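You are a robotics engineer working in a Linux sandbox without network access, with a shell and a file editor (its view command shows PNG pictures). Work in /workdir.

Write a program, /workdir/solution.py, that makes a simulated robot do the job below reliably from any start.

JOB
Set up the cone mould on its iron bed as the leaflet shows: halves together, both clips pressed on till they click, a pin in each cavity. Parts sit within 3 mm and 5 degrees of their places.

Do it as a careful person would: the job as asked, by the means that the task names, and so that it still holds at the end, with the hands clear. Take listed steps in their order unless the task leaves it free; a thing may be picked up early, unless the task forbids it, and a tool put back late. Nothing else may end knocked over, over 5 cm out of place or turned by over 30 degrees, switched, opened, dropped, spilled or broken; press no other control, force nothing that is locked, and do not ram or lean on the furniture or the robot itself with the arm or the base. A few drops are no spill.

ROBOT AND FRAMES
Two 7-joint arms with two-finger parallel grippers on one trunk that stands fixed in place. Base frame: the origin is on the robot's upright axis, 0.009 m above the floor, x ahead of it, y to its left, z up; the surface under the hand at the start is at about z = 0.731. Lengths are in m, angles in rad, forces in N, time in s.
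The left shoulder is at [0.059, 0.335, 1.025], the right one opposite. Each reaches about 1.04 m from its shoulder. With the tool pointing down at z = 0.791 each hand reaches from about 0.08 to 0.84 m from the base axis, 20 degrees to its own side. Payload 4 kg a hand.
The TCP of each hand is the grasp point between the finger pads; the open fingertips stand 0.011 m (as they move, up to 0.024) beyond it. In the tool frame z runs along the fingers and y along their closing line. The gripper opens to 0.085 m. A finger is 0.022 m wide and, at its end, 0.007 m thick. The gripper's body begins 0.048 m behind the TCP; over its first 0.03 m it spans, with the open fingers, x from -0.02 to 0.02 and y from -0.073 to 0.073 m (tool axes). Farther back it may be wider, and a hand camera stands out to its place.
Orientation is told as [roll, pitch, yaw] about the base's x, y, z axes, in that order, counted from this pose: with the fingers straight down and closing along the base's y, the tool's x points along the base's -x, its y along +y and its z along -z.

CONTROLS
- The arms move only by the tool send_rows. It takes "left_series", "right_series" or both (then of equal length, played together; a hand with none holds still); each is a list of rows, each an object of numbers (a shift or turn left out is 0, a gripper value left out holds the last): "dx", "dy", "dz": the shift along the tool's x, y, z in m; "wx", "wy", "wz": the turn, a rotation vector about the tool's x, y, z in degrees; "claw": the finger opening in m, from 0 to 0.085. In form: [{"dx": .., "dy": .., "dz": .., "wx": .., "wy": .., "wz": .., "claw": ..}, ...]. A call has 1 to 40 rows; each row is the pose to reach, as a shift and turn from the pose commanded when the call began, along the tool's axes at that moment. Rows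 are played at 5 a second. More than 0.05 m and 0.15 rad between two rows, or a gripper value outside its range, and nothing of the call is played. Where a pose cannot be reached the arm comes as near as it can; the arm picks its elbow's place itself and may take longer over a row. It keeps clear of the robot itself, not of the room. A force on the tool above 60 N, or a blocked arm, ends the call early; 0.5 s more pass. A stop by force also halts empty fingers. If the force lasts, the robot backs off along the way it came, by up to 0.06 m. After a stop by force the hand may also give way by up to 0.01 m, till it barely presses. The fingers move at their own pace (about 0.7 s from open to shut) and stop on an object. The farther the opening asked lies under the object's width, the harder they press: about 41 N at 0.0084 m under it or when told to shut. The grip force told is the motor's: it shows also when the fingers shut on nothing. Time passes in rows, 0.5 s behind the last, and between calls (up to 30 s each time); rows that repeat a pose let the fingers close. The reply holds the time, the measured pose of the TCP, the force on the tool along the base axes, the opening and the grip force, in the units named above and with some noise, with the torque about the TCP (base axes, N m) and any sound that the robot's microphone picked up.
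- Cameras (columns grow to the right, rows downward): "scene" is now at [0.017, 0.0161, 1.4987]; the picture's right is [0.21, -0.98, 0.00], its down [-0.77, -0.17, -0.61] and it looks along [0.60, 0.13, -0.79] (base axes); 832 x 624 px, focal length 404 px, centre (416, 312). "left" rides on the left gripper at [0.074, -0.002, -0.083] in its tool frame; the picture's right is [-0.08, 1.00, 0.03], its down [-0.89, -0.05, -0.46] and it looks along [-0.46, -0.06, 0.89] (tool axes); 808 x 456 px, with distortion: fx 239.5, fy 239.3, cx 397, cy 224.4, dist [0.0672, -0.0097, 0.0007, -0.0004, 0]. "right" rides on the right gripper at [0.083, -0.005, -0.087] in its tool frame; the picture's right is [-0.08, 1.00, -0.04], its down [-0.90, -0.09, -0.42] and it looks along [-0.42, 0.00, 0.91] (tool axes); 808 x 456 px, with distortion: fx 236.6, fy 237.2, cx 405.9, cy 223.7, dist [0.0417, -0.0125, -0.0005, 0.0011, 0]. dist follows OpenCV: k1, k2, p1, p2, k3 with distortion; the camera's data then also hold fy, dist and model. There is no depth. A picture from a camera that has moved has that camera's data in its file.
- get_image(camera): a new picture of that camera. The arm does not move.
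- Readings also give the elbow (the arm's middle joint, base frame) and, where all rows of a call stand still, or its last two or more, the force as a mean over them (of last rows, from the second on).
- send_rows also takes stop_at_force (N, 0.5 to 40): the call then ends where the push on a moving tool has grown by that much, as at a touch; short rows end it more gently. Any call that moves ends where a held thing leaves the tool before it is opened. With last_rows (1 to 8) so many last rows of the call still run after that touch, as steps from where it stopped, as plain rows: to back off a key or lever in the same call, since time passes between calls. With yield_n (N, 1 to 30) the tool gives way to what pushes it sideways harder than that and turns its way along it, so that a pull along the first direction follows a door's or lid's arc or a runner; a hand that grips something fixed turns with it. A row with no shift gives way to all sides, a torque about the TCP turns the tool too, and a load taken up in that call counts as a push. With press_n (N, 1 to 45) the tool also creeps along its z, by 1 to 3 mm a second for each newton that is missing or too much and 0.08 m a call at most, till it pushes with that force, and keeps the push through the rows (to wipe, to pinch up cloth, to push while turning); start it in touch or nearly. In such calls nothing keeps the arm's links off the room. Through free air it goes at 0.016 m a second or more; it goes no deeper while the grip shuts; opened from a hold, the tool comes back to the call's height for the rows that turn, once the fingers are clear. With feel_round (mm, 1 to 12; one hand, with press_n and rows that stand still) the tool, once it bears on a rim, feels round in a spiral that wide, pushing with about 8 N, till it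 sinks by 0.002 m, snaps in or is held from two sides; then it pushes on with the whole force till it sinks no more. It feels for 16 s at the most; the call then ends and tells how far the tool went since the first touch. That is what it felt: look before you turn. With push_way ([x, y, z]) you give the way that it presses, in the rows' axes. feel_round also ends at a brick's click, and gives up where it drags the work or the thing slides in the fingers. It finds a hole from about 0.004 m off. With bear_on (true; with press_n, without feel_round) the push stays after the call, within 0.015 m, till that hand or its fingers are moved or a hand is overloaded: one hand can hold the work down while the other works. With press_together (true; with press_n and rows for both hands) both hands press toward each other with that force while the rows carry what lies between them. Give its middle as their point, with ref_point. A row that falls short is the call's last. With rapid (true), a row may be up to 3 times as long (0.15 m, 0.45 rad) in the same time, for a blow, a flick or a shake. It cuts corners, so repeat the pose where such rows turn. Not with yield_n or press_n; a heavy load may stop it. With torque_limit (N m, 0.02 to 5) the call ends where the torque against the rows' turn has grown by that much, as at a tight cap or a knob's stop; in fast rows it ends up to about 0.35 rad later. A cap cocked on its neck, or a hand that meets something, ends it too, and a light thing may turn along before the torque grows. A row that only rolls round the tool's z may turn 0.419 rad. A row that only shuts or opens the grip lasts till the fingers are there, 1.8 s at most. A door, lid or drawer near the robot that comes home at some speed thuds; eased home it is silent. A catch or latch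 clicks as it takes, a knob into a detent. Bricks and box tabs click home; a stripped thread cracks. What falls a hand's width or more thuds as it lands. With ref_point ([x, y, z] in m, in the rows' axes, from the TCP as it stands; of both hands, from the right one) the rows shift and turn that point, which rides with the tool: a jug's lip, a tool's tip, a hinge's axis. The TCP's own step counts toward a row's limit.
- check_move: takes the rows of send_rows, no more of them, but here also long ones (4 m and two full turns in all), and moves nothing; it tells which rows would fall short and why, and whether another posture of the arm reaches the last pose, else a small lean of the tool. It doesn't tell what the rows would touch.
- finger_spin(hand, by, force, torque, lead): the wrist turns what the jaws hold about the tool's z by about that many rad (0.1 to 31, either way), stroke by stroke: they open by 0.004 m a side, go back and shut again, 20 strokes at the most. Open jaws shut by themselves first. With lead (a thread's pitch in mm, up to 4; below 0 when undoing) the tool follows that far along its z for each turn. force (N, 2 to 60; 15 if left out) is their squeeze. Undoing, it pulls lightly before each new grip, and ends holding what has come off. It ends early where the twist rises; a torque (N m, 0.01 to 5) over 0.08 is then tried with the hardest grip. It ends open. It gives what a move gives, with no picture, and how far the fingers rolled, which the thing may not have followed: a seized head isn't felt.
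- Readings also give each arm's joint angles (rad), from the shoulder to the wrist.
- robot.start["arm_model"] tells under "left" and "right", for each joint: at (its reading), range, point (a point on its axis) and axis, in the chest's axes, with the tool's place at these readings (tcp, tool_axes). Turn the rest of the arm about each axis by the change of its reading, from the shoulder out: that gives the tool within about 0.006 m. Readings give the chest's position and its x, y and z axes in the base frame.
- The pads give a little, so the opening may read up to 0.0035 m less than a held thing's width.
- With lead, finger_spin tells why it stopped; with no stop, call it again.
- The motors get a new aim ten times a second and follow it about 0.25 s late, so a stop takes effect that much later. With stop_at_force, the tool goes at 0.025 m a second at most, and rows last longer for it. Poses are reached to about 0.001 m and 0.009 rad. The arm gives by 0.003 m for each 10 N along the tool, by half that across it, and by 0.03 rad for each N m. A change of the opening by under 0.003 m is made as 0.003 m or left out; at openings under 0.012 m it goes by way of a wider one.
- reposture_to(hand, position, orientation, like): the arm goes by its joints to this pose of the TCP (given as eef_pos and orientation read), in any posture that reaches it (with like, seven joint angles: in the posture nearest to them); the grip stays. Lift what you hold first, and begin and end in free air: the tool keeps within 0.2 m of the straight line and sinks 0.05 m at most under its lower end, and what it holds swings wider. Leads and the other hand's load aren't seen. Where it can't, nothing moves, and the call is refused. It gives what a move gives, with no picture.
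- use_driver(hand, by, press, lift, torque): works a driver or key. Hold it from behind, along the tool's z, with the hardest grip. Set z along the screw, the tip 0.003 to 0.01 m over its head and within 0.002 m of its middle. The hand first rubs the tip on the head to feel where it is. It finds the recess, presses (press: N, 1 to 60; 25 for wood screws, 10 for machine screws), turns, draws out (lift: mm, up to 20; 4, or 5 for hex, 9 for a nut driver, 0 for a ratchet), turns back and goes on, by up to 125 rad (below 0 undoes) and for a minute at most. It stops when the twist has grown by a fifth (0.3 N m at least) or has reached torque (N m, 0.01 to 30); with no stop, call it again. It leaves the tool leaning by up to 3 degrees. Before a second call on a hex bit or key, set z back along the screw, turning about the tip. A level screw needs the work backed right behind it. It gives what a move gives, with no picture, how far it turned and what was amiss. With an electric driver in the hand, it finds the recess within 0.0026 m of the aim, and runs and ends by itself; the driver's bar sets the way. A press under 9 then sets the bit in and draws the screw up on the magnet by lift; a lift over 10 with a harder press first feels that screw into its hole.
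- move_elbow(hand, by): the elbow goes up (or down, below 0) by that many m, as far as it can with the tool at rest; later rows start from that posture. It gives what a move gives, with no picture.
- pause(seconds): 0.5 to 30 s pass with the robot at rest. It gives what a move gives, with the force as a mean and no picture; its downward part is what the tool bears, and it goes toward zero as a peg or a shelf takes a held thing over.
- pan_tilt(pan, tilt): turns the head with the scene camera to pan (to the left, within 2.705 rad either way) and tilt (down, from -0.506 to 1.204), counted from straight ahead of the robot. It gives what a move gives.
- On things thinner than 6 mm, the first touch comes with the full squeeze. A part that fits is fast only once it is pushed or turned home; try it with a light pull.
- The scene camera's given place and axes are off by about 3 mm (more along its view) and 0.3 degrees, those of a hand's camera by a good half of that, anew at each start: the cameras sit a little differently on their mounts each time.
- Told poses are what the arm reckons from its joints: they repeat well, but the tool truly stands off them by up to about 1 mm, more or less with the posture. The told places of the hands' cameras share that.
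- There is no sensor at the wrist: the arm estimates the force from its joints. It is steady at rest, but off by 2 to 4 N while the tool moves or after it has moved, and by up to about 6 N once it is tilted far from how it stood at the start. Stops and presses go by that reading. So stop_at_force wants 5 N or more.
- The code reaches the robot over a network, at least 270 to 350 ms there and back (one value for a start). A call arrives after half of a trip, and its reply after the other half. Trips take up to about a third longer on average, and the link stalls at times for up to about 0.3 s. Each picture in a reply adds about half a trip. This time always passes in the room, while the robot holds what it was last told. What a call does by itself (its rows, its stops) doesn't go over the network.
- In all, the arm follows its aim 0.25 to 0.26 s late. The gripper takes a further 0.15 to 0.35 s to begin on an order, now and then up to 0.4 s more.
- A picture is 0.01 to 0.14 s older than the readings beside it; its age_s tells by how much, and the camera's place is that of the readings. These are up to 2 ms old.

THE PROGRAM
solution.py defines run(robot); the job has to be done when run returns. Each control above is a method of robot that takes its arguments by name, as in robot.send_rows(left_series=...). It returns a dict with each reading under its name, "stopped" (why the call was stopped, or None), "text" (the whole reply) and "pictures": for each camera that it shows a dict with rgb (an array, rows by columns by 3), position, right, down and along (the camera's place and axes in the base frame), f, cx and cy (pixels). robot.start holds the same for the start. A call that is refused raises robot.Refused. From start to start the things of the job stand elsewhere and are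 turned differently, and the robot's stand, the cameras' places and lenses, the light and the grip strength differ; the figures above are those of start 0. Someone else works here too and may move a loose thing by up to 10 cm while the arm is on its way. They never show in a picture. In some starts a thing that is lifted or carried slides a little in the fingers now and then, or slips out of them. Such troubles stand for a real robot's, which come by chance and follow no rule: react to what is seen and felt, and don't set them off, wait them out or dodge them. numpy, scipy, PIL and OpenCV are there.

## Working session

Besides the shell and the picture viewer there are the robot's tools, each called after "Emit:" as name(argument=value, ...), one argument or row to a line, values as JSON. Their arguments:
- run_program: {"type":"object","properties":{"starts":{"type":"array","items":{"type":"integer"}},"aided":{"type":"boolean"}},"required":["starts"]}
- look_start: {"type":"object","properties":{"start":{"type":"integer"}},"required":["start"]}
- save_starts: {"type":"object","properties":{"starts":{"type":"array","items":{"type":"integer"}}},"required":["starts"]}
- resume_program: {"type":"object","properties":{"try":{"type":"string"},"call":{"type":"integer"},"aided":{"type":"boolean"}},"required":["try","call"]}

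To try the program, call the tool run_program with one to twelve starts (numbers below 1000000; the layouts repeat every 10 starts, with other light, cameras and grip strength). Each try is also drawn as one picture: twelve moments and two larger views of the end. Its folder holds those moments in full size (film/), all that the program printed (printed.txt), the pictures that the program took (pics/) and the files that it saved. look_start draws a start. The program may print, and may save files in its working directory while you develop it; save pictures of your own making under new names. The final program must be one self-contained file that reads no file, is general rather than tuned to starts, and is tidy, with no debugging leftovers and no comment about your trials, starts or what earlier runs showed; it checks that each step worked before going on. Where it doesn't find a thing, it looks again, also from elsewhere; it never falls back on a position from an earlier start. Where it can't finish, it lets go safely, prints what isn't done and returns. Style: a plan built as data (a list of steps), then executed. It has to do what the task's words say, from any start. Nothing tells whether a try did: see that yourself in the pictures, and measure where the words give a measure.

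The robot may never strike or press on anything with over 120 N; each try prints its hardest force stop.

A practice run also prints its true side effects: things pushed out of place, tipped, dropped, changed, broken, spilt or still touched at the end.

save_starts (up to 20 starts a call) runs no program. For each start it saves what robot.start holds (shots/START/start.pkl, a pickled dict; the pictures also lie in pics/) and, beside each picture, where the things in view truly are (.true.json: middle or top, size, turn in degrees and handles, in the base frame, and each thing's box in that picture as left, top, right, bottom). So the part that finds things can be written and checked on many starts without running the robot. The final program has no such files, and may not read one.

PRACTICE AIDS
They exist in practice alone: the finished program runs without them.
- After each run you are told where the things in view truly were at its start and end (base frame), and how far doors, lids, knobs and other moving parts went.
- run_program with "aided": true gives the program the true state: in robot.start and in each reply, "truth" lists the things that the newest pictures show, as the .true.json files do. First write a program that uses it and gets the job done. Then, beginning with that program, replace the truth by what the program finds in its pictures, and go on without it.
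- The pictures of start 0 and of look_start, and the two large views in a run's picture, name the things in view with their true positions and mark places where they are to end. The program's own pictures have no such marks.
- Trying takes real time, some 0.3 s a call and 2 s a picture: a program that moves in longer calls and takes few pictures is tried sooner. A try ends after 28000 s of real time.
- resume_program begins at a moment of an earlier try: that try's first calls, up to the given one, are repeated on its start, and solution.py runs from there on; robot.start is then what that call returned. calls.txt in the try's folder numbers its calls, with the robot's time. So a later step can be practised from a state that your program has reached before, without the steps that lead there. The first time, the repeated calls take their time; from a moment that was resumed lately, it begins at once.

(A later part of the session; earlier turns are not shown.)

```bash
cd /workdir && cat src/80_job.py; cat dev/build.sh dev/main.py dev/log.sh dev/ed.py
```

```text
# ---------------------------------------------------------------------------------------------
# The steps of the job
# ---------------------------------------------------------------------------------------------

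LANDING = -56.0     # halves come down here, in front of the funnel that the bed's rails make
FINGER_ROOM = 0.02  # the pale half is let go this far in front of the dark one
CLOSE_ENOUGH = (2.2 * MM, 4.0)


def find_kit(fitter, _):
    fitter.survey()


def make_room(fitter, _):
    """Move away what lies on the bed, or so near it that the mould would block its way."""
    bench = fitter.bench
    mould = [seat.filled(bench) for seat in SEATS]
    for thing in [thing for thing in bench.loose if "half" not in thing.kind.name]:
        if min(part.depth(thing.place) for part in mould) < 0.09:
            later = thing.resting and cheapest(fitter.options(thing, obstacles=mould))
            if not later or later.cost > AWKWARD:
                now = cheapest(fitter.options(thing))
                if now and (not later or now.cost < later.cost - 1):
                    fitter.shift_aside(now)
    fitter.has_room = True


def stand_half(fitter, seat):
    """Set a half down at the front of the bed and slide it back between the rails."""
    bench = fitter.bench
    home = seat.poses(bench)[0]
    goal = bench.along(y=-FINGER_ROOM) @ home if seat == PALE else home
    fitter.fetch(seat.part, goal[None])
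    landing = bench.along(y=(LANDING - seat.place[1]) * bench.size * MM, z=1.2 * MM) @ home
    lag = fitter.line_up(fitter.holding_at(shift(z=0.03) @ landing), stride=0.015)
    fitter.feel(lag @ fitter.holding_at(landing))
    if (fitter.tool @ fitter.load.pose - landing)[2, 3] > 4 * MM:
        raise Setback(f"the {seat.part} does not come down on the bed")
    fitter.feel(lag @ fitter.holding_at(bench.along(y=2 * MM * (seat == DARK), z=1.2 * MM) @ goal), 12)
    fitter.feel(shift(z=-3 * MM) @ fitter.body.aims[fitter.hand], 6, stride=MM)
    fitter.fast.discard(seat)
    bench.mounted[seat] = replace(fitter.let_go(), pose=goal)
    fitter.inspect(seat, [fitter.look()])


def push_back(fitter, seat):
    """Straddle the mould and push a half toward the fence, low down, with the front finger's tip."""
    bench = fitter.bench
    face = bench.bed.pose @ shift(0, (seat.place[1] - HALF_THICK / 2) * bench.size * MM, (PLATE * bench.size + 4) * MM)
    end = fitter.reach([face @ turn(X, 15) @ shift(y=WIDE_OPEN / 2) @ turn(Z, yaw) @ turn(Y, tilt) @ DOWN
                        @ shift(z=-fingertip(WIDE_OPEN)) for tilt in (0, 10, -10) for yaw in (0, 180)],
                       WIDE_OPEN, bench.mounted[seat])
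    start = bench.along(y=seat.misfit(bench.mounted[seat], bench)[0][1] - 6 * MM) @ end
    lag = fitter.line_up(shift(z=0.055) @ start)
    fitter.move(lag @ start, stop_at_force=TOUCH)
    fitter.feel(lag @ bench.along(y=2 * MM) @ end, 25, stride=3 * MM)
    fitter.move(bench.along(y=-8 * MM) @ fitter.body.aims[fitter.hand])


def push_to_fence(fitter, seat):
    push_back(fitter, seat)
    fitter.lift()
    bench = fitter.bench
    bench.mounted[seat] = seat.filled(bench)
    fitter.inspect(seat, [fitter.look()])


def close_mould(fitter, seat):
    """Push the pale half onto the dowels, then squeeze both halves, which also measures the joint."""
    bench, body = fitter.bench, fitter.body
    push_back(fitter, seat)
    thickness = 2 * HALF_THICK * bench.size * MM
    middle = bench.bed.pose @ shift(0, (PARTING + 0.3) * MM, 27 * bench.size * MM + fingertip(thickness))
    fitter.move(min((middle @ turn(Z, yaw) @ DOWN for yaw in (0, 180)), key=lambda pose: apart(pose, fitter.tool)[1]),
                stop_at_force=TOUCH)
    width = body.jaws(fitter.hand, thickness - 0.015)
    body.jaws(fitter.hand, WIDE_OPEN)
    fitter.lift()
    bench.mounted[seat], view = seat.filled(bench), fitter.look()
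    for half in (DARK, PALE):
        fitter.inspect(half, [view])
    if width > thickness + 1.5 * MM:
        raise Setback("a gap stays between the halves")
    fitter.fast.add(seat)


def put_clip(fitter, seat):
    goal = fitter.fetch(seat.part, seat.poses(fitter.bench))
    clicks = fitter.body.clicks
    if fitter.lower(goal, 0.038) > 0.01:
        raise Setback("the clip does not go over the mould")
    (fitter.fast.add if fitter.body.clicks > clicks else fitter.fast.discard)(seat)
    fitter.bench.mounted[seat] = replace(fitter.let_go(0.012), pose=goal)


def clip_offset(fitter, seat):
    """How far along the mould the clip is seen to be from its seat."""
    bench, view = fitter.bench, fitter.look()
    for each in (PALE, seat):
        fitter.inspect(each, [view])
        if each not in bench.mounted:
            raise Setback(f"the {each.part} is not to be seen in its place")
    return seat.misfit(bench.mounted[seat], bench)[0][0] - PALE.misfit(bench.mounted[PALE], bench)[0][0]


def press_clip(fitter, seat):
    """Slide the clip along the mould to its seat if need be, then press on its back until it clicks."""
    bench, body = fitter.bench, fitter.body
    span, clicks = CLIP_SPAN * bench.size * MM, body.clicks
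    astride = fingertip(span) - 0.014
    tool = fitter.reach(seat.poses(bench) @ shift(z=astride) @ DOWN, span + 0.014)
    for _ in range(2):
        offset = clip_offset(fitter, seat)
        if abs(offset) < 1.2 * MM:
            break
        lag = fitter.line_up(bench.along(offset, 0, 0.025) @ tool, opening=span + 0.014, dwell=3)
        fitter.move(lag @ bench.along(offset) @ tool, stop_at_force=TOUCH)
        body.jaws(fitter.hand, span - 4 * MM)
        fitter.feel(lag @ shift(z=0.5 * MM) @ tool, stride=MM)
        body.jaws(fitter.hand, WIDE_OPEN)
        fitter.lift()
    on_top = shift(z=CLIP_BACK * MM + fingertip(0) - astride) @ tool
    body.jaws(fitter.hand, 0)
    lag = fitter.line_up(shift(z=0.016) @ on_top)
    fitter.feel(lag @ shift(z=-3 * MM) @ on_top, 6, stride=1.5 * MM)
    for force in (12, 18, 24, 31, 38, 45):
        if body.clicks == clicks:
            body.press(fitter.hand, force)
    if body.clicks > clicks:
        fitter.fast.add(seat)
    fitter.lift()


def put_pin(fitter, seat):
    goal = fitter.fetch(seat.part, seat.poses(fitter.bench))
    if fitter.lower(goal, 0.055) > 0.012:
        raise Setback("the pin does not go into its cavity")
    fitter.let_go()
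    fitter.inspect(seat, [fitter.look()])


def centre_pin(fitter, seat):
    """Close the jaws over the cavity, across the mould and then along it, so that the pin drops off the rim."""
    width = PIN_HANDLE * fitter.bench.size * MM
    above = seat.poses(fitter.bench)[0] @ shift(z=0.012 + fingertip(width))
    for yaws, spare in (((0, 180), 0.04), ((90, -90), 0.008)):
        tool = fitter.reach([above @ turn(Z, yaw) @ DOWN for yaw in yaws], width + spare, fitter.bench.mounted[seat])
        lag = fitter.line_up(shift(z=0.03) @ tool, opening=width + spare, stride=0.01, dwell=3)
        if not fitter.feel(lag @ tool):
            fitter.body.jaws(fitter.hand, width - MM)
            fitter.body.jaws(fitter.hand, width + 6 * MM)
        fitter.lift()
    fitter.bench.mounted[seat] = seat.filled(fitter.bench)
    check_mould(fitter, seat)


def check_mould(fitter, _):
    """Look down on the finished mould from two places."""
    bench, views = fitter.bench, []
    for x in (-0.06, 0.06):
        fitter.reach([bench.bed.pose @ tool_pose(x, -0.06, 0.075, -90 + yaw, 25) for yaw in (0, 20, -20)], WIDE_OPEN)
        views.append(fitter.look())
    for seat in SEATS:
        fitter.inspect(seat, views)
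    fitter.untouched = True


def kit_found(fitter, _):
    return fitter.bench is not None


def room_made(fitter, _):
    return fitter.has_room


def mounted(fitter, seat):
    return kit_found(fitter, seat) and seat in fitter.bench.mounted


def in_place(fitter, seat):
    if not mounted(fitter, seat):
        return False
    off, turned = seat.misfit(fitter.bench.mounted[seat], fitter.bench)
    return np.less((norm(off), turned), CLOSE_ENOUGH).all()


def closed(fitter, seat):
    return in_place(fitter, seat) and seat in fitter.fast


def against_fence(fitter, seat):
    return in_place(fitter, seat) or mounted(fitter, PALE)


def clicked(fitter, seat):
    return mounted(fitter, seat) and seat in fitter.fast


def checked(fitter, _):
    return fitter.untouched


@dataclass(frozen=True)
class Step:
    text: str
    action: Callable
    is_done: Callable
    seat: Seat = None


PLAN = [
    Step("find the kit", find_kit, kit_found),
    Step("make room around the bed", make_room, room_made),
    Step("stand the dark half on the bed", stand_half, mounted, DARK),
    Step("push the dark half against the fence", push_to_fence, against_fence, DARK),
    Step("stand the pale half in front of it", stand_half, mounted, PALE),
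    Step("push the halves together", close_mould, closed, PALE),
    Step("put the left clip on", put_clip, mounted, CLIPS[0]),
    Step("press the left clip till it clicks", press_clip, clicked, CLIPS[0]),
    Step("put the right clip on", put_clip, mounted, CLIPS[1]),
    Step("press the right clip till it clicks", press_clip, clicked, CLIPS[1]),
    *(Step(f"put a pin in cavity {i + 1}", put_pin, mounted, PINS[i]) for i in (3, 2, 1, 0)),
    Step("check the mould", check_mould, checked),
    *(Step(f"centre the pin in cavity {i + 1}", centre_pin, in_place, seat) for i, seat in enumerate(PINS)),
]
TRIES = 8


def open_steps(fitter):
    return [step for step in PLAN if not step.is_done(fitter, step.seat)]


def work_through_plan(fitter):
    """Always take the first step that is not done, so that whatever comes undone is done again."""
    tries, failed = Counter(), None
    while (steps := open_steps(fitter)) and tries[steps[0]] < TRIES:
        step = steps[0]
        try:
            if failed and fitter.bench:
                fitter.stand_back()
                fitter.look_again(failed.seat, step.seat)
                failed = None
                continue
            tries[step] += 1
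            print("STEP", step.text)  # DEV
            step.action(fitter, step.seat)
            if not step.is_done(fitter, step.seat):
                raise Setback("it has not worked")
            failed = None
        except Setback as setback:
            print(f"{step.text}: {setback}")
            tries[step] += failed is not None
            failed = step


def run(robot):
    fitter = Fitter(robot)
    work_through_plan(fitter)
    try:
        if fitter.bench:
            fitter.stand_back()
    except Setback as setback:
        print(f"standing back: {setback}")
    left = [step.text for step in open_steps(fitter)]
    print("Not done: " + "; ".join(left) if left else "The cone mould is set up.")
#!/bin/bash
cd /workdir
if [ "$1" = final ]; then cat src/*.py | grep -v '# DEV$' > solution.py; else cat src/*.py dev/trace.py "$@" > solution.py; fi
python3 -m py_compile solution.py && wc -l solution.py
run=logged(run)
#!/bin/bash
for s in "$@"; do d=$(ls -d /workdir/runs/*_start$s | tail -1); echo "== $d"; grep -v '^   #\|^STEP' $d/log.txt | cut -c1-170; done
def sub(f,a,b):
    s=open(f).read();assert s.count(a)==1,(f,a,s.count(a));open(f,'w').write(s.replace(a,b))
def between(f,a,b,new):
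    s=open(f).read();i=s.index(a);j=s.index(b,i) if b else len(s);open(f,'w').write(s[:i]+new+s[j:])
```

```bash
cd /workdir && cat src/30_arm.py src/40_bench.py
```

```text
# ---------------------------------------------------------------------------------------------
# The robot
# ---------------------------------------------------------------------------------------------

DOWN = frame(axes=np.diag([-1.0, 1.0, -1.0]))


def zyz_angles(axes, bend):
    """Angles of three joints about z, y and z that give these axes; bend is the middle one's sign."""
    return np.stack([np.arctan2(bend * axes[:, 1, 2], bend * axes[:, 0, 2]),
                     bend * np.arccos(np.clip(axes[:, 2, 2], -1, 1)),
                     np.arctan2(bend * axes[:, 2, 1], -bend * axes[:, 2, 0])], 1)


class Arm:
    """Kinematics of one arm. Every method takes a stack of postures or poses."""

    def __init__(self, model, chest):
        self.range = np.array(model["range"])
        self.points = apply(chest, model["point"])
        self.axes = unit(np.array(model["axis"]) @ chest[:3, :3].T)
        self.tool = chest @ frame(model["tcp"], Rotation.from_matrix(np.transpose(model["tool_axes"])).as_matrix())
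        self.tool, self.points, self.axes = (a[0] for a in self.forward(-np.array([model["at"]])))
        self.signs = np.sign((self.axes * [Z, Y, Z, Y, Z, Y, Z]).sum(1))
        self.shoulder = self.points[1]
        self.upper, self.fore, self.hand = norm(np.diff([*self.points[1::2], self.tool[:3, 3]], axis=0))

    def forward(self, joints):
        """Tool poses, and a point on each joint's axis with that axis."""
        moved = np.tile(np.eye(4), (len(joints), 1, 1))
        points, axes = [], []
        for point, axis, by in zip(self.points, self.axes, np.transpose(joints)):
            points.append(moved[:, :3, :3] @ point + moved[:, :3, 3])
            axes.append(moved[:, :3, :3] @ axis)
            spin = np.zeros((4, 4))
            spin[:3, :3] = [[0, -axis[2], axis[1]], [axis[2], 0, -axis[0]], [-axis[1], axis[0], 0]]
            spin[:3, 3] = -spin[:3, :3] @ point
            by = by[:, None, None]
            moved = moved @ (np.eye(4) + np.sin(by) * spin + (1 - np.cos(by)) * (spin @ spin))
        return moved @ self.tool, np.stack(points, 1), np.stack(axes, 1)

    def settle(self, joints, poses, rounds=4):
        """The nearest postures that reach the poses, and whether they do."""
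        for last in np.arange(rounds + 1) == rounds:
            tools, points, axes = self.forward(joints)
            error = np.c_[poses[:, :3, 3] - tools[:, :3, 3],
                          0.3 * rotvec(poses[:, :3, :3] @ tools[:, :3, :3].transpose(0, 2, 1))]
            if last:
                return joints, norm(error) < MM
            rates = np.concatenate([np.cross(axes, tools[:, None, :3, 3] - points), 0.3 * axes], 2)
            pull = np.linalg.solve(rates.transpose(0, 2, 1) @ rates + 1e-4 * np.eye(6), error[..., None])
            joints = joints + np.clip((rates @ pull)[..., 0], -0.5, 0.5)

    def postures(self, poses, swivel, bend):
        """Postures for the poses, with the elbow swung out from upright by swivel and the wrist bent
        one way or the other, and whether each one reaches its pose."""
        wrist = poses[:, :3, 3] - self.hand * poses[:, :3, 2] - self.shoulder
        out, span = unit(wrist), np.clip(norm(wrist), 0.2, self.upper + self.fore - 0.002)
        up = unit(Z - out * out[:, 2:])
        lean = np.radians(swivel)[:, None] * np.sign(self.shoulder[1])
        up = up * np.cos(lean) + np.cross(up, out) * np.sin(lean)
        along = (span ** 2 + self.upper ** 2 - self.fore ** 2) / (2 * span)
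        elbow = out * along[:, None] + up * np.sqrt(self.upper ** 2 - along ** 2)[:, None]
        upper, fore, hinge = unit(elbow), unit(out * span[:, None] - elbow), np.cross(up, out)
        upper_axes, fore_axes = (np.stack([np.cross(hinge, v), hinge, v], 2) for v in (upper, fore))
        ahead = np.where(upper[:, 0] > -0.6 * np.abs(upper[:, 1]), 1, -1)
        at_wrist = fore_axes.transpose(0, 2, 1) @ poses[:, :3, :3] @ self.tool[:3, :3].T
        joints = np.c_[zyz_angles(upper_axes, ahead), np.arccos((upper * fore).sum(1)), zyz_angles(at_wrist, bend)]
        return self.settle(joints * self.signs, poses)

    def room(self, joints):
        """How far each posture stays from the joints' ends."""
        return np.minimum(joints - self.range[:, 0], self.range[:, 1] - joints).min(-1)

    def balls(self, joints):
        """Centres and radii of balls that enclose the links, down to the gripper's body."""
        tools, points, _ = self.forward(joints)
        knots = [points[:, 1], points[:, 3], points[:, 5], tools[:, :3, 3] - 0.125 * tools[:, :3, 2]]
        centres, radii = [], []
        for (a, b), count, ends in zip(chain(knots), (9, 8, 7), ((0.06, 0.07), (0.07, 0.055), (0.055, 0.044))):
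            centres.append(np.linspace(a, b, count, axis=1))
            radii.append(np.linspace(*ends, count))
        return np.concatenate(centres, 1), np.concatenate(radii)


class Body:
    """The robot's controls in terms of poses, and its pictures with its own body masked out."""

    def __init__(self, robot):
        self.robot, self.state = robot, dict(robot.start)
        chest = frame(self.state["chest position"], np.transpose(self.state["chest axes"]))
        self.arms = {hand: Arm(self.state["arm_model"][hand], chest) for hand in HANDS}
        self.aims = {hand: self.pose(hand) for hand in HANDS}
        self.mounts = {hand: inverse(self.pose(hand)) @ told_pose(self.state["pictures"][hand]) for hand in HANDS}
        self.fixes = {camera: np.eye(4) for camera in (*HANDS, "scene")}
        self.unsure, self.clicks = set(), 0

    def pose(self, hand):
        axes = Rotation.from_euler("xyz", self.state[hand + "_orientation"]).as_matrix()
        return frame(self.state[hand + "_eef_pos"], axes) @ DOWN

    def joints(self, hand):
        return np.array(self.state[hand + "_joint angles"])

    def opening(self, hand):
        return float(np.clip(self.state[hand + "_width"], 0, 0.086))

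    def force(self, hand):
        return np.array(self.state[hand + "_contact_force"])

    def call(self, control, **arguments):
        try:
            reply = getattr(self.robot, control)(**arguments)
        except self.robot.Refused as refusal:
            raise Setback(f"{control} was refused: {refusal}") from refusal
        self.state.update(reply)
        self.clicks += any(sound in str(reply.get("heard")) for sound in ("snap", "click"))
        return reply

    def rows(self, hand, poses, opening=None):
        rows = []
        for pose in poses:
            step = inverse(self.aims[hand]) @ pose
            values = np.r_[step[:3, 3], np.degrees(rotvec(step[:3, :3]))].tolist()
            rows.append(dict(zip(("dx", "dy", "dz", "wx", "wy", "wz"), values)))
            if opening is not None:
                rows[-1]["claw"] = float(np.clip(opening, 0, WIDE_OPEN))
        return rows

    def glide(self, hand, *goals, stride=0.03, opening=None, dwell=1, **options):
        """Move straight from goal to goal. Returns why the move was stopped, if it was."""
        poses = []
        for a, b in chain([self.aims[hand], *goals]):
            step = inverse(a) @ b
            count = int(max(norm(step[:3, 3]) / stride, norm(rotvec(step[:3, :3])) / 0.13)) + 1
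            poses += [blend(a, b, (i + 1) / count) for i in range(count)]
        poses += poses[-1:] * dwell
        for first in range(0, len(poses), 40):
            batch = poses[first:first + 40]
            stopped = self.call("send_rows", **{hand + "_series": self.rows(hand, batch, opening)}, **options)["stopped"]
            self.aims[hand] = batch[-1]
            at_ease = norm(self.force(hand)) < 7
            astray = at_ease and norm((batch[-1] - self.pose(hand))[:3, 3]) > 6 * MM
            if stopped or astray or (at_ease and hand in self.unsure):
                self.aims[hand] = self.pose(hand)
                self.unsure.discard(hand)
            if stopped:
                self.unsure.add(hand)
                return stopped
        return None

    def jaws(self, hand, opening):
        """Set the jaws and return the opening that they come to."""
        self.glide(hand, self.aims[hand], opening=opening, dwell=2)
        return self.opening(hand)

    def press(self, hand, force):
        """Push along the fingers with a force; the aim creeps on by an unknown length."""
        self.glide(hand, self.aims[hand], press_n=force, dwell=4)
        self.unsure.add(hand)

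    def swing(self, hand, joints):
        """Go to a posture by the joints."""
        pose = self.arms[hand].forward([joints])[0][0]
        angles = Rotation.from_matrix((pose @ DOWN)[:3, :3]).as_euler("xyz")
        stopped = self.call("reposture_to", hand=hand, position=pose[:3, 3].tolist(), orientation=angles.tolist(),
                            like=np.asarray(joints).tolist())["stopped"]
        self.aims[hand] = self.pose(hand) if stopped else pose
        (self.unsure.add if stopped else self.unsure.discard)(hand)
        return stopped

    def camera_box(self, hand):
        """Corners of a box around the hand's camera and its bracket, in the tool frame."""
        x, y, z = self.mounts[hand][:3, 3]
        return np.array([(0.03, y - 0.052, z - 0.04), (x + 0.024, y + 0.052, z + 0.01)])

    def look(self, camera):
        return self.view(camera, self.call("get_image", camera=camera)["pictures"][camera])

    def view(self, camera, picture):
        view = View(camera, picture, self.fixes[camera])
        ball = unit(np.vstack([ring(1, z, 12) for z in (-2, -0.6, 0, 0.6, 2)]))
        for hand in HANDS:
            boxes = list(hand_boxes(self.opening(hand)))
            centres, radii = self.arms[hand].balls([self.joints(hand)])
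            links = [centre + 1.25 * radius * ball for centre, radius in zip(centres[0], radii)]
            if hand == camera:
                links = links[:-8]
            else:
                boxes.append(self.camera_box(hand))
            for low, high in boxes:
                view.blank(view.open, apply(self.pose(hand), box(*np.linspace(low, high, 3).T)), 5 if hand == camera else 4)
            for a, b in chain(links):
                view.blank(view.open, np.vstack([a, b]), 2)
        return view


# ---------------------------------------------------------------------------------------------
# What is on the bench
# ---------------------------------------------------------------------------------------------

@dataclass(eq=False)
class Kind:
    """A sort of thing: its shape, where which material shows (probes), the materials that it may be
    taken for (mimics), the ways it can rest on a level top, and turns that keep its outline (twins)."""
    name: str
    shape: Shape
    probes: list = field(default_factory=list)
    mimics: tuple = ()
    rests: list = field(default_factory=list)
    twins: list = field(default_factory=list)
    heart: np.ndarray = None

    def __post_init__(self):
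        self.heart = self.shape.middle if self.heart is None else self.heart
        self.twins = [np.eye(4)] + [about(self.heart, twin) for twin in self.twins]
        rests = [rest @ frame(-self.heart) for rest in self.rests]
        self.rests = [shift(z=-apply(rest, self.shape.corners)[:, 2].min()) @ rest for rest in rests]


def make_kinds(size):
    mm = size * MM
    upright, over = np.eye(4), turn(X, 180)
    wood = box(np.linspace(-82, 82, 12), (-7, 8), (3, 43)) * mm
    bend = [(21.4, 1.4), (21.4, -8), (21.4, -17), (23.5, -27), (8, 1.4)]
    halves = {name: Kind(name, half_shape(size, dowels), [("wood", 1, wood)], mimics,
                         [upright, turn(X, -90), turn(Y, 90)],
                         [turn(axis, 180) for axis in (X, Y, Z)], Z * HALF_HEIGHT / 2 * mm)
              for name, dowels, mimics in (("dark half", True, ("wood", "brass", "red", "black")),
                                           ("pale half", False, ("wood", "brass")))}
    return halves | {
        "clip": Kind("clip", clip_shape(size), [("red", 1, prism(bend + mirrored(bend), -6, 6)[:, [2, 0, 1]] * mm)],
                     ("red",), [turn(Y, 90), over, upright, turn(X, 85)], [], -Z * 10 * mm),
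        "pin": Kind("pin", pin_shape(size),
                    [("brass", 0.5, np.vstack([ring(11, 1, 10), ring(8, -3, 6)]) * mm),
                     ("black", 0.5, np.vstack([ring(5.5, z, 6) for z in (12, 18, 24)]) * mm)],
                    ("brass", "black", "wood"), [turn(Y, 103)], [], np.zeros(3)),
        "rack": Kind("rack", rack_shape(size), [("wood", 1, box((-15, 15), np.linspace(-73, 73, 8), (3, 43)) * mm)],
                     ("wood", "brass", "red"), [upright]),
        "bed": Kind("bed", bed_shape(size), mimics=("black",)),
    }


@dataclass(eq=False)
class Thing:
    """A thing at a pose. quality tells how well the pictures bear it out, proof by how many edge points."""
    kind: Kind
    pose: np.ndarray
    quality: float = 1.0
    resting: bool = True
    proof: float = 0.0

    @property
    def shape(self):
        return self.kind.shape

    @property
    def place(self):
        return apply(self.pose, self.kind.heart)

    def depth(self, points):
        return self.shape.depth(apply(inverse(self.pose), points))


RESTING = np.array([4 * MM, 4 * MM, 0.4 * MM, 0.004, 0.004, 0.1])
FREE = np.array([4 * MM, 4 * MM, 4 * MM, 0.1, 0.1, 0.1])
GOOD_ENOUGH = 0.3


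def refine(thing, evidence, leeway, axes=np.eye(3), reaches=(5, 3.5, 2.5, 2)):
    """The thing with its edges laid on the pictures; it shifts and turns along the axes by about leeway."""
    pivot = frame(thing.place, axes)
    onward = inverse(pivot) @ thing.pose
    screens = [(other.shape, other.pose) for other in evidence.known]
    views = [view for view in evidence.views if view.shows(view.project(apply(thing.pose, thing.shape.corners))).any()]
    if not views:
        return Thing(thing.kind, thing.pose, 0.0, thing.resting)
    sights = [(thing.shape, view, lambda v, eye=inverse(view.pose) @ pivot: eye @ nudge(v) @ onward, screens)
              for view in views]
    fit = fit_edges(sights, leeway, reaches)
    pose = pivot @ nudge(fit.values) @ onward
    colour = ramp(evidence.merit(thing.kind.probes, pose[None])[0], -0.1, 0.35) if thing.kind.probes else 1.0
    return Thing(thing.kind, pose, fit.support * colour * fit.count / (fit.count + 10), thing.resting,
                 (fit.support - 0.15) * fit.count)


def polish(thing, evidence, leeway, axes=np.eye(3)):
    """Like refine, but first tries all poses within the leeway, so that no nearer edge can mislead it."""
    pivot = frame(thing.place, axes)
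    onward = inverse(pivot) @ thing.pose
    screens = [(other.shape, other.pose) for other in evidence.known]
    matches = [(view, match_edges(thing.shape, view, inverse(view.pose) @ thing.pose, 1, screens)) for view in evidence.views]
    matches = [(view, match) for view, match in matches if len(match.points) > 5]
    if not matches:
        return Thing(thing.kind, thing.pose, 0.0, thing.resting)

    def merit(values):
        poses, total = pivot @ nudges(values) @ onward, []
        for view, match in matches:
            some = slice(None, None, len(match.points) // 150 + 1)
            doubled = (match.normals[some] @ (1, 1j)) ** 2
            slopes = sample(view.slopes, view.project(apply_each(poses, match.points[some])))
            total.append(slopes[..., 0] * doubled.real + slopes[..., 1] * doubled.imag)
        return (np.maximum(np.hstack(total), 0).mean(1) + 0.3 * evidence.merit(thing.kind.probes, poses)
                - 0.01 * norm(values / leeway) ** 2)

    best = search(merit, np.asarray(leeway), tries=1000, kept=8, rounds=8)[0][0]
    return refine(Thing(thing.kind, pivot @ nudge(best) @ onward, 0.0, thing.resting), evidence, np.asarray(leeway) / 4,
                  axes, (2.5, 2, 2))


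def hunt(guess, evidence, spans, leeway, axes=np.eye(3), tries=1200, twins=True):
    """The best pose for a thing within the spans (shifts and turns along the axes) around a guess."""
    kind, pivot = guess.kind, frame(guess.place, axes)
    onward = inverse(pivot) @ guess.pose
    values, merits = search(lambda v: evidence.merit(kind.probes, pivot @ nudges(v) @ onward), np.array(spans), tries)
    best, tried = replace(guess, quality=0.0) if twins else polish(guess, evidence, leeway, axes), []
    for pose in (pivot @ nudges(values) @ onward)[merits > max(0.1, 0.75 * merits[0])]:
        corners = apply(pose, kind.shape.corners)
        if len(tried) < 3 and all(tree.query(corners)[0].max() > 10 * MM for tree in tried):
            tried.append(cKDTree(corners))
            found = max((refine(replace(guess, pose=pose @ twin), evidence, leeway, axes)
                         for twin in kind.twins[:None if twins else 1]), key=lambda thing: thing.proof)
            best = max(best, found, key=lambda thing: thing.quality)
    if best.quality > 0.15:
        best = max(best, polish(best, evidence, leeway, axes), key=lambda thing: thing.quality)
    return best


def grid(xs, ys, z):
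    x, y = np.meshgrid(xs, ys, indexing="ij")
    return np.stack([x, y, np.full_like(x, z)], -1)


def bench_height(views):
    """The height at which the grain of the bench agrees between the views."""
    grains = []
    for view in views:
        grey = np.log(view.image.mean(2) + 8)
        grains.append(np.clip(grey - cv2.GaussianBlur(grey, (0, 0), 4), -0.04, 0.04) * view.open)

    def agreement(z):
        points = grid(np.arange(0.3, 0.8, 0.003), np.arange(-0.4, 0.4, 0.008), z)
        layers = np.array([sample(grain, view.project(points)) for view, grain in zip(views, grains)])
        return (layers.sum(0) ** 2 - (layers ** 2).sum(0)).sum()

    return max(np.arange(0.68, 0.80, 0.002), key=agreement)


def edge_directions(image, shown):
    """Edge strength, capped, as a vector at twice the edge's angle."""
    grey = np.log(image + 8)
    slope = (cv2.Sobel(grey, cv2.CV_32F, 0, 1) + 1j * cv2.Sobel(grey, cv2.CV_32F, 1, 0)) / 8
    doubled = slope ** 2 / (np.abs(slope) ** 2 + 0.04 ** 2) * ndimage.binary_erosion(shown, iterations=2)
    return np.dstack([doubled.real, doubled.imag]).astype(np.float32)


def fit_bed(views, pose, size, screens=(), reaches=(6, 4, 3, 2.5, 2)):
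    """The bed's pose, the size of the kit and the quality of the match."""
    def moved(v):
        return pose @ shift(*v[:3]) @ turn(Z, v[3])

    shape = bed_shape(size)
    fit = fit_edges([(shape, view, lambda v, eye=inverse(view.pose): eye @ moved(v) @ enlarge(1 + v[4]), screens)
                     for view in views], (4 * MM, 4 * MM, 3 * MM, 3, 0.04), reaches)
    return moved(fit.values), size * (1 + fit.values[4]), fit.support


def find_bed(views, z):
    """Slide the outline of the bed over top views of the bench, then fit the best places."""
    cell = 0.002
    points = grid(np.arange(0.2, 1.1, cell), np.arange(-0.6, 0.6, cell), z + (PLATE + FENCE) / 2 * MM)
    edges, seen = 0, 1
    for view in views:
        pixels = view.project(points)
        edges = edges + edge_directions(sample(view.image, pixels).mean(2), view.shows(pixels))
        seen = seen + view.shows(pixels)
    edges = cv2.GaussianBlur((edges / seen[..., None]).astype(np.float32), (0, 0), 1.0)
    half, leads = 70, []
    for size in (0.92, 0.98, 1.04):
        outline, ways = bed_shape(size).seen_edges(np.array([0, 0, 0.5]), cell)
        weights = np.where(np.abs(ways[:, 0]) > 0.7, 1.0, 2.0) * (np.abs(ways[:, 2]) < 0.5)
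        for yaw in range(0, 360, 4):
            spots = np.rint(apply(turn(Z, yaw), outline)[:, :2] / cell).astype(int) + half
            doubled = -np.exp(2j * np.radians(heading(ways.T) + yaw)) * weights / weights.sum()
            stencil = np.zeros((2 * half + 1, 2 * half + 1, 2), np.float32)
            np.add.at(stencil, tuple(spots.T), np.c_[doubled.real, doubled.imag])
            _, merit, _, (column, row) = cv2.minMaxLoc(cv2.matchTemplate(edges, stencil, cv2.TM_CCORR))
            leads.append((merit, shift(*points[row + half, column + half, :2], z) @ turn(Z, yaw), size))
    leads.sort(key=lambda lead: -lead[0])
    return max((fit_bed(views, pose, size) for _, pose, size in leads[:10]), key=lambda found: found[2])


def agree_on_bed(views, pose, size, pivots):
    """The bed's pose and size, with a small turn of each camera about its pivot that makes the views agree."""
    cameras, shape = list(pivots), bed_shape(size)

    def moved(v):
        return pose @ shift(*v[:3]) @ turn(Z, v[3])

    def swivel(v, camera):
        return about(pivots[camera], nudge(np.r_[0, 0, 0, v[5:].reshape(-1, 3)[cameras.index(camera)]]))

    def in_camera(v, i):
        sag = frame(v[5:].reshape(-1, 3)[len(cameras) + i])
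        return inverse(sag @ views[i].pose @ swivel(v, views[i].camera)) @ moved(v) @ enlarge(1 + v[4])

    leeway = [3 * MM] * 3 + [2, 0.03] + [0.003] * 3 * len(cameras) + [0.4 * MM] * 3 * len(views)
    fit = fit_edges([(shape, view, partial(in_camera, i=i), ()) for i, view in enumerate(views)], leeway)
    return moved(fit.values), size * (1 + fit.values[4]), {camera: swivel(fit.values, camera) for camera in cameras}


def find_leaflet(views, bed):
    """The standing card behind the bed: paper inside its border, something else outside."""
    evidence = Evidence(views)

    def border(margin):
        across, up = np.linspace(-200 - margin, 200 + margin, 11), np.linspace(-margin, 268 + margin, 8)
        return np.vstack([leaflet_face(across, up[[0, -1]]), leaflet_face(across[[0, -1]], up)]) * MM

    pose, size = bed @ shift(y=0.16), 1.0
    for margin, spans in ((25, (0.2, 0.14, 0.4, 0.15)), (10, (0.04, 0.04, 0.15, 0.1)), (4, (0.015, 0.015, 0.05, 0.05))):
        probes = [("paper", 1, border(-margin)), ("paper", -1, border(margin))]

        def merit(values):
            poses = pose @ nudges(values)
            poses[:, :3, :3] *= size + values[:, 6, None, None]
            return evidence.merit(probes, poses)

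        values, merits = search(merit, np.insert(spans, 2, (0, 0, 0)), tries=2000, kept=8)
        pose, size = pose @ nudge(values[0]), size + values[0, 6]
    return Thing(Kind("leaflet", leaflet_shape(size), mimics=("wood", "brass", "red", "black")), pose, merits[0])


class Bench:
    """The bench as last seen: its top and bounds, the fixed things, the parts by their seats, the loose parts."""

    def __init__(self, pose, size):
        self.size, self.kinds = size, make_kinds(size)
        self.bed = Thing(self.kinds["bed"], pose)
        self.fixed, self.mounted, self.loose = [self.bed], {}, []
        self.left, self.right, self.front, self.back = -0.5, 0.45, -0.3, 0.3
        self.clutter = np.zeros((0, 3))

    @property
    def z(self):
        return self.bed.pose[2, 3]

    def things(self, *without):
        return [thing for thing in (*self.fixed, *self.mounted.values(), *self.loose) if thing not in without]

    def along(self, x=0.0, y=0.0, z=0.0):
        """A shift along the bed's axes."""
        return frame(self.bed.pose[:3, :3] @ (x, y, z))

    def top(self, cell, height=0.0, inset=0.0):
        """Points over the part of the bench where the kit may lie."""
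        return apply(self.bed.pose, grid(np.arange(self.left + inset, self.right, cell),
                                         np.arange(self.front + inset, self.back - inset, cell), height))

    def tint(self, view):
        points = self.top(0.012).reshape(-1, 3)
        for thing in self.fixed:
            local = inverse(thing.pose)
            points = points[~thing.shape.hides(apply(local, points), apply(local, view.eye), 5 * MM)]
        view.learn_tints(points)
        return view

    def find_bounds(self, view):
        """Find the side wall, the back wall and the front edge, where the bench's colour ends."""
        def border(axis, steps, others):
            points = grid(steps, others, 0) if axis == 0 else grid(others, steps, 0).transpose(1, 0, 2)
            pixels = view.project(apply(self.bed.pose, points))
            colours, shown = np.log(sample(view.image, pixels) + 8), view.shows(pixels)
            both = shown[4:] & shown[:-4]
            change = (np.clip((colours[:-4] - colours[4:])[..., 2], -0.5, 0.5) * both).sum(1) / (both.sum(1) + 8)
            first = np.argmax(change > 0.6 * change.max())
            return steps[first + change[first:first + 5].argmax() + 2]

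        self.left = border(0, np.arange(-0.4, -0.9, -0.004), np.arange(-0.25, 0.3, 0.005))
        self.back = border(1, np.arange(0.25, 0.5, 0.004), np.arange(self.left + 0.02, self.left + 0.3, 0.002))
        self.front = border(1, np.arange(-0.2, -0.6, -0.004), np.arange(-0.35, 0.35, 0.005))

    def leads(self, kind, evidence):
        """Places where the kind's materials show side by side in the views, most promising first."""
        large = kind.shape.radius > 0.06
        layers = np.array([self.top(0.004, height, 0.015) for height in np.arange(0.012, 0.04 if large else 0.09, 0.011)])
        shown = [ndimage.gaussian_filter(np.maximum([evidence.at(tint, layer) for layer in layers], 0) ** 2,
                                         (0, 1, 1) * np.array(3.0 if large else 1.3)) for tint, _, _ in kind.probes]
        values = shown[0] * ndimage.maximum_filter(shown[-1], (3, 9, 9))
        values[1:] *= 0.7
        peaks = (values == ndimage.maximum_filter(values, (15, 7, 7))) & (values > 0.003)
        return layers[peaks][np.argsort(-values[peaks])][:16]

    def find(self, kind, count, views, known):
        """Up to count things of this kind that are not among the known ones."""
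        evidence, found, spare = Evidence(views, known), [], []
        leads = self.leads(kind, evidence)
        span = 0.012 if kind.name == "pin" else 0.9 * kind.shape.radius
        for rests in (kind.rests[:1], kind.rests[1:] + [None])[:1 if kind.name == "rack" else 2]:
            for lead in leads:
                if len(found) == count or any(thing.depth(lead) < 4 * MM for thing in evidence.known):
                    continue
                best = max((self.hunt_at(kind, lead, rest, span, evidence) for rest in rests),
                           key=lambda thing: thing.quality + 0.05 * thing.resting)
                if best.quality > 0.55 and self.has_room(best, evidence.known):
                    found.append(best)
                    evidence = Evidence(views, known + found)
                else:
                    spare.append(best)
        for thing in sorted(spare, key=lambda thing: -thing.quality - 0.05 * thing.resting):
            if len(found) < count and thing.quality > GOOD_ENOUGH and self.has_room(thing, known + found):
                found.append(thing)
        return found

    def hunt_at(self, kind, lead, rest, span, evidence):
        if rest is None:
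            guess = Thing(kind, frame(lead - kind.heart), resting=False)
            return hunt(guess, evidence, (span, span, min(span, 0.03), 2.6, 2.6, 2.6), FREE, tries=6000)
        guess = Thing(kind, shift(*lead[:2], self.z) @ rest)
        return hunt(guess, evidence, (span, span, 0, 0, 0, np.pi), RESTING)

    def has_room(self, thing, others):
        inside = apply(thing.pose, np.vstack([points for _, _, points in thing.kind.probes]))
        clash = [np.mean(other.depth(inside) < 0) for other in others]
        return inside[:, 2].min() > self.z - 3 * MM and max(clash) < 0.2

    def lightness(self, half, views):
        """How light a half's wood is against the bench, which is what tells the two apart."""
        points = apply(half.pose, half.kind.probes[0][2])
        values = [sample(view.tints["green"], pixels[None])[0][view.shows(pixels)]
                  for view in views for pixels in [view.project(points)]]
        return np.median(np.concatenate(values))

    def find_clutter(self, views):
        """Mark whatever else stands to the right of the bed, as posts too tall to be passed over."""
        points = apply(self.bed.pose, grid(np.arange(0.15, self.right + 0.25, 0.003), np.arange(self.front + 0.03, self.back, 0.003), 0.004))
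        shown = ndimage.gaussian_filter(Evidence(views, self.things()).at("other", points), 1.5) > 0.45
        self.clutter = points[shown] + 0.17 * Z
```

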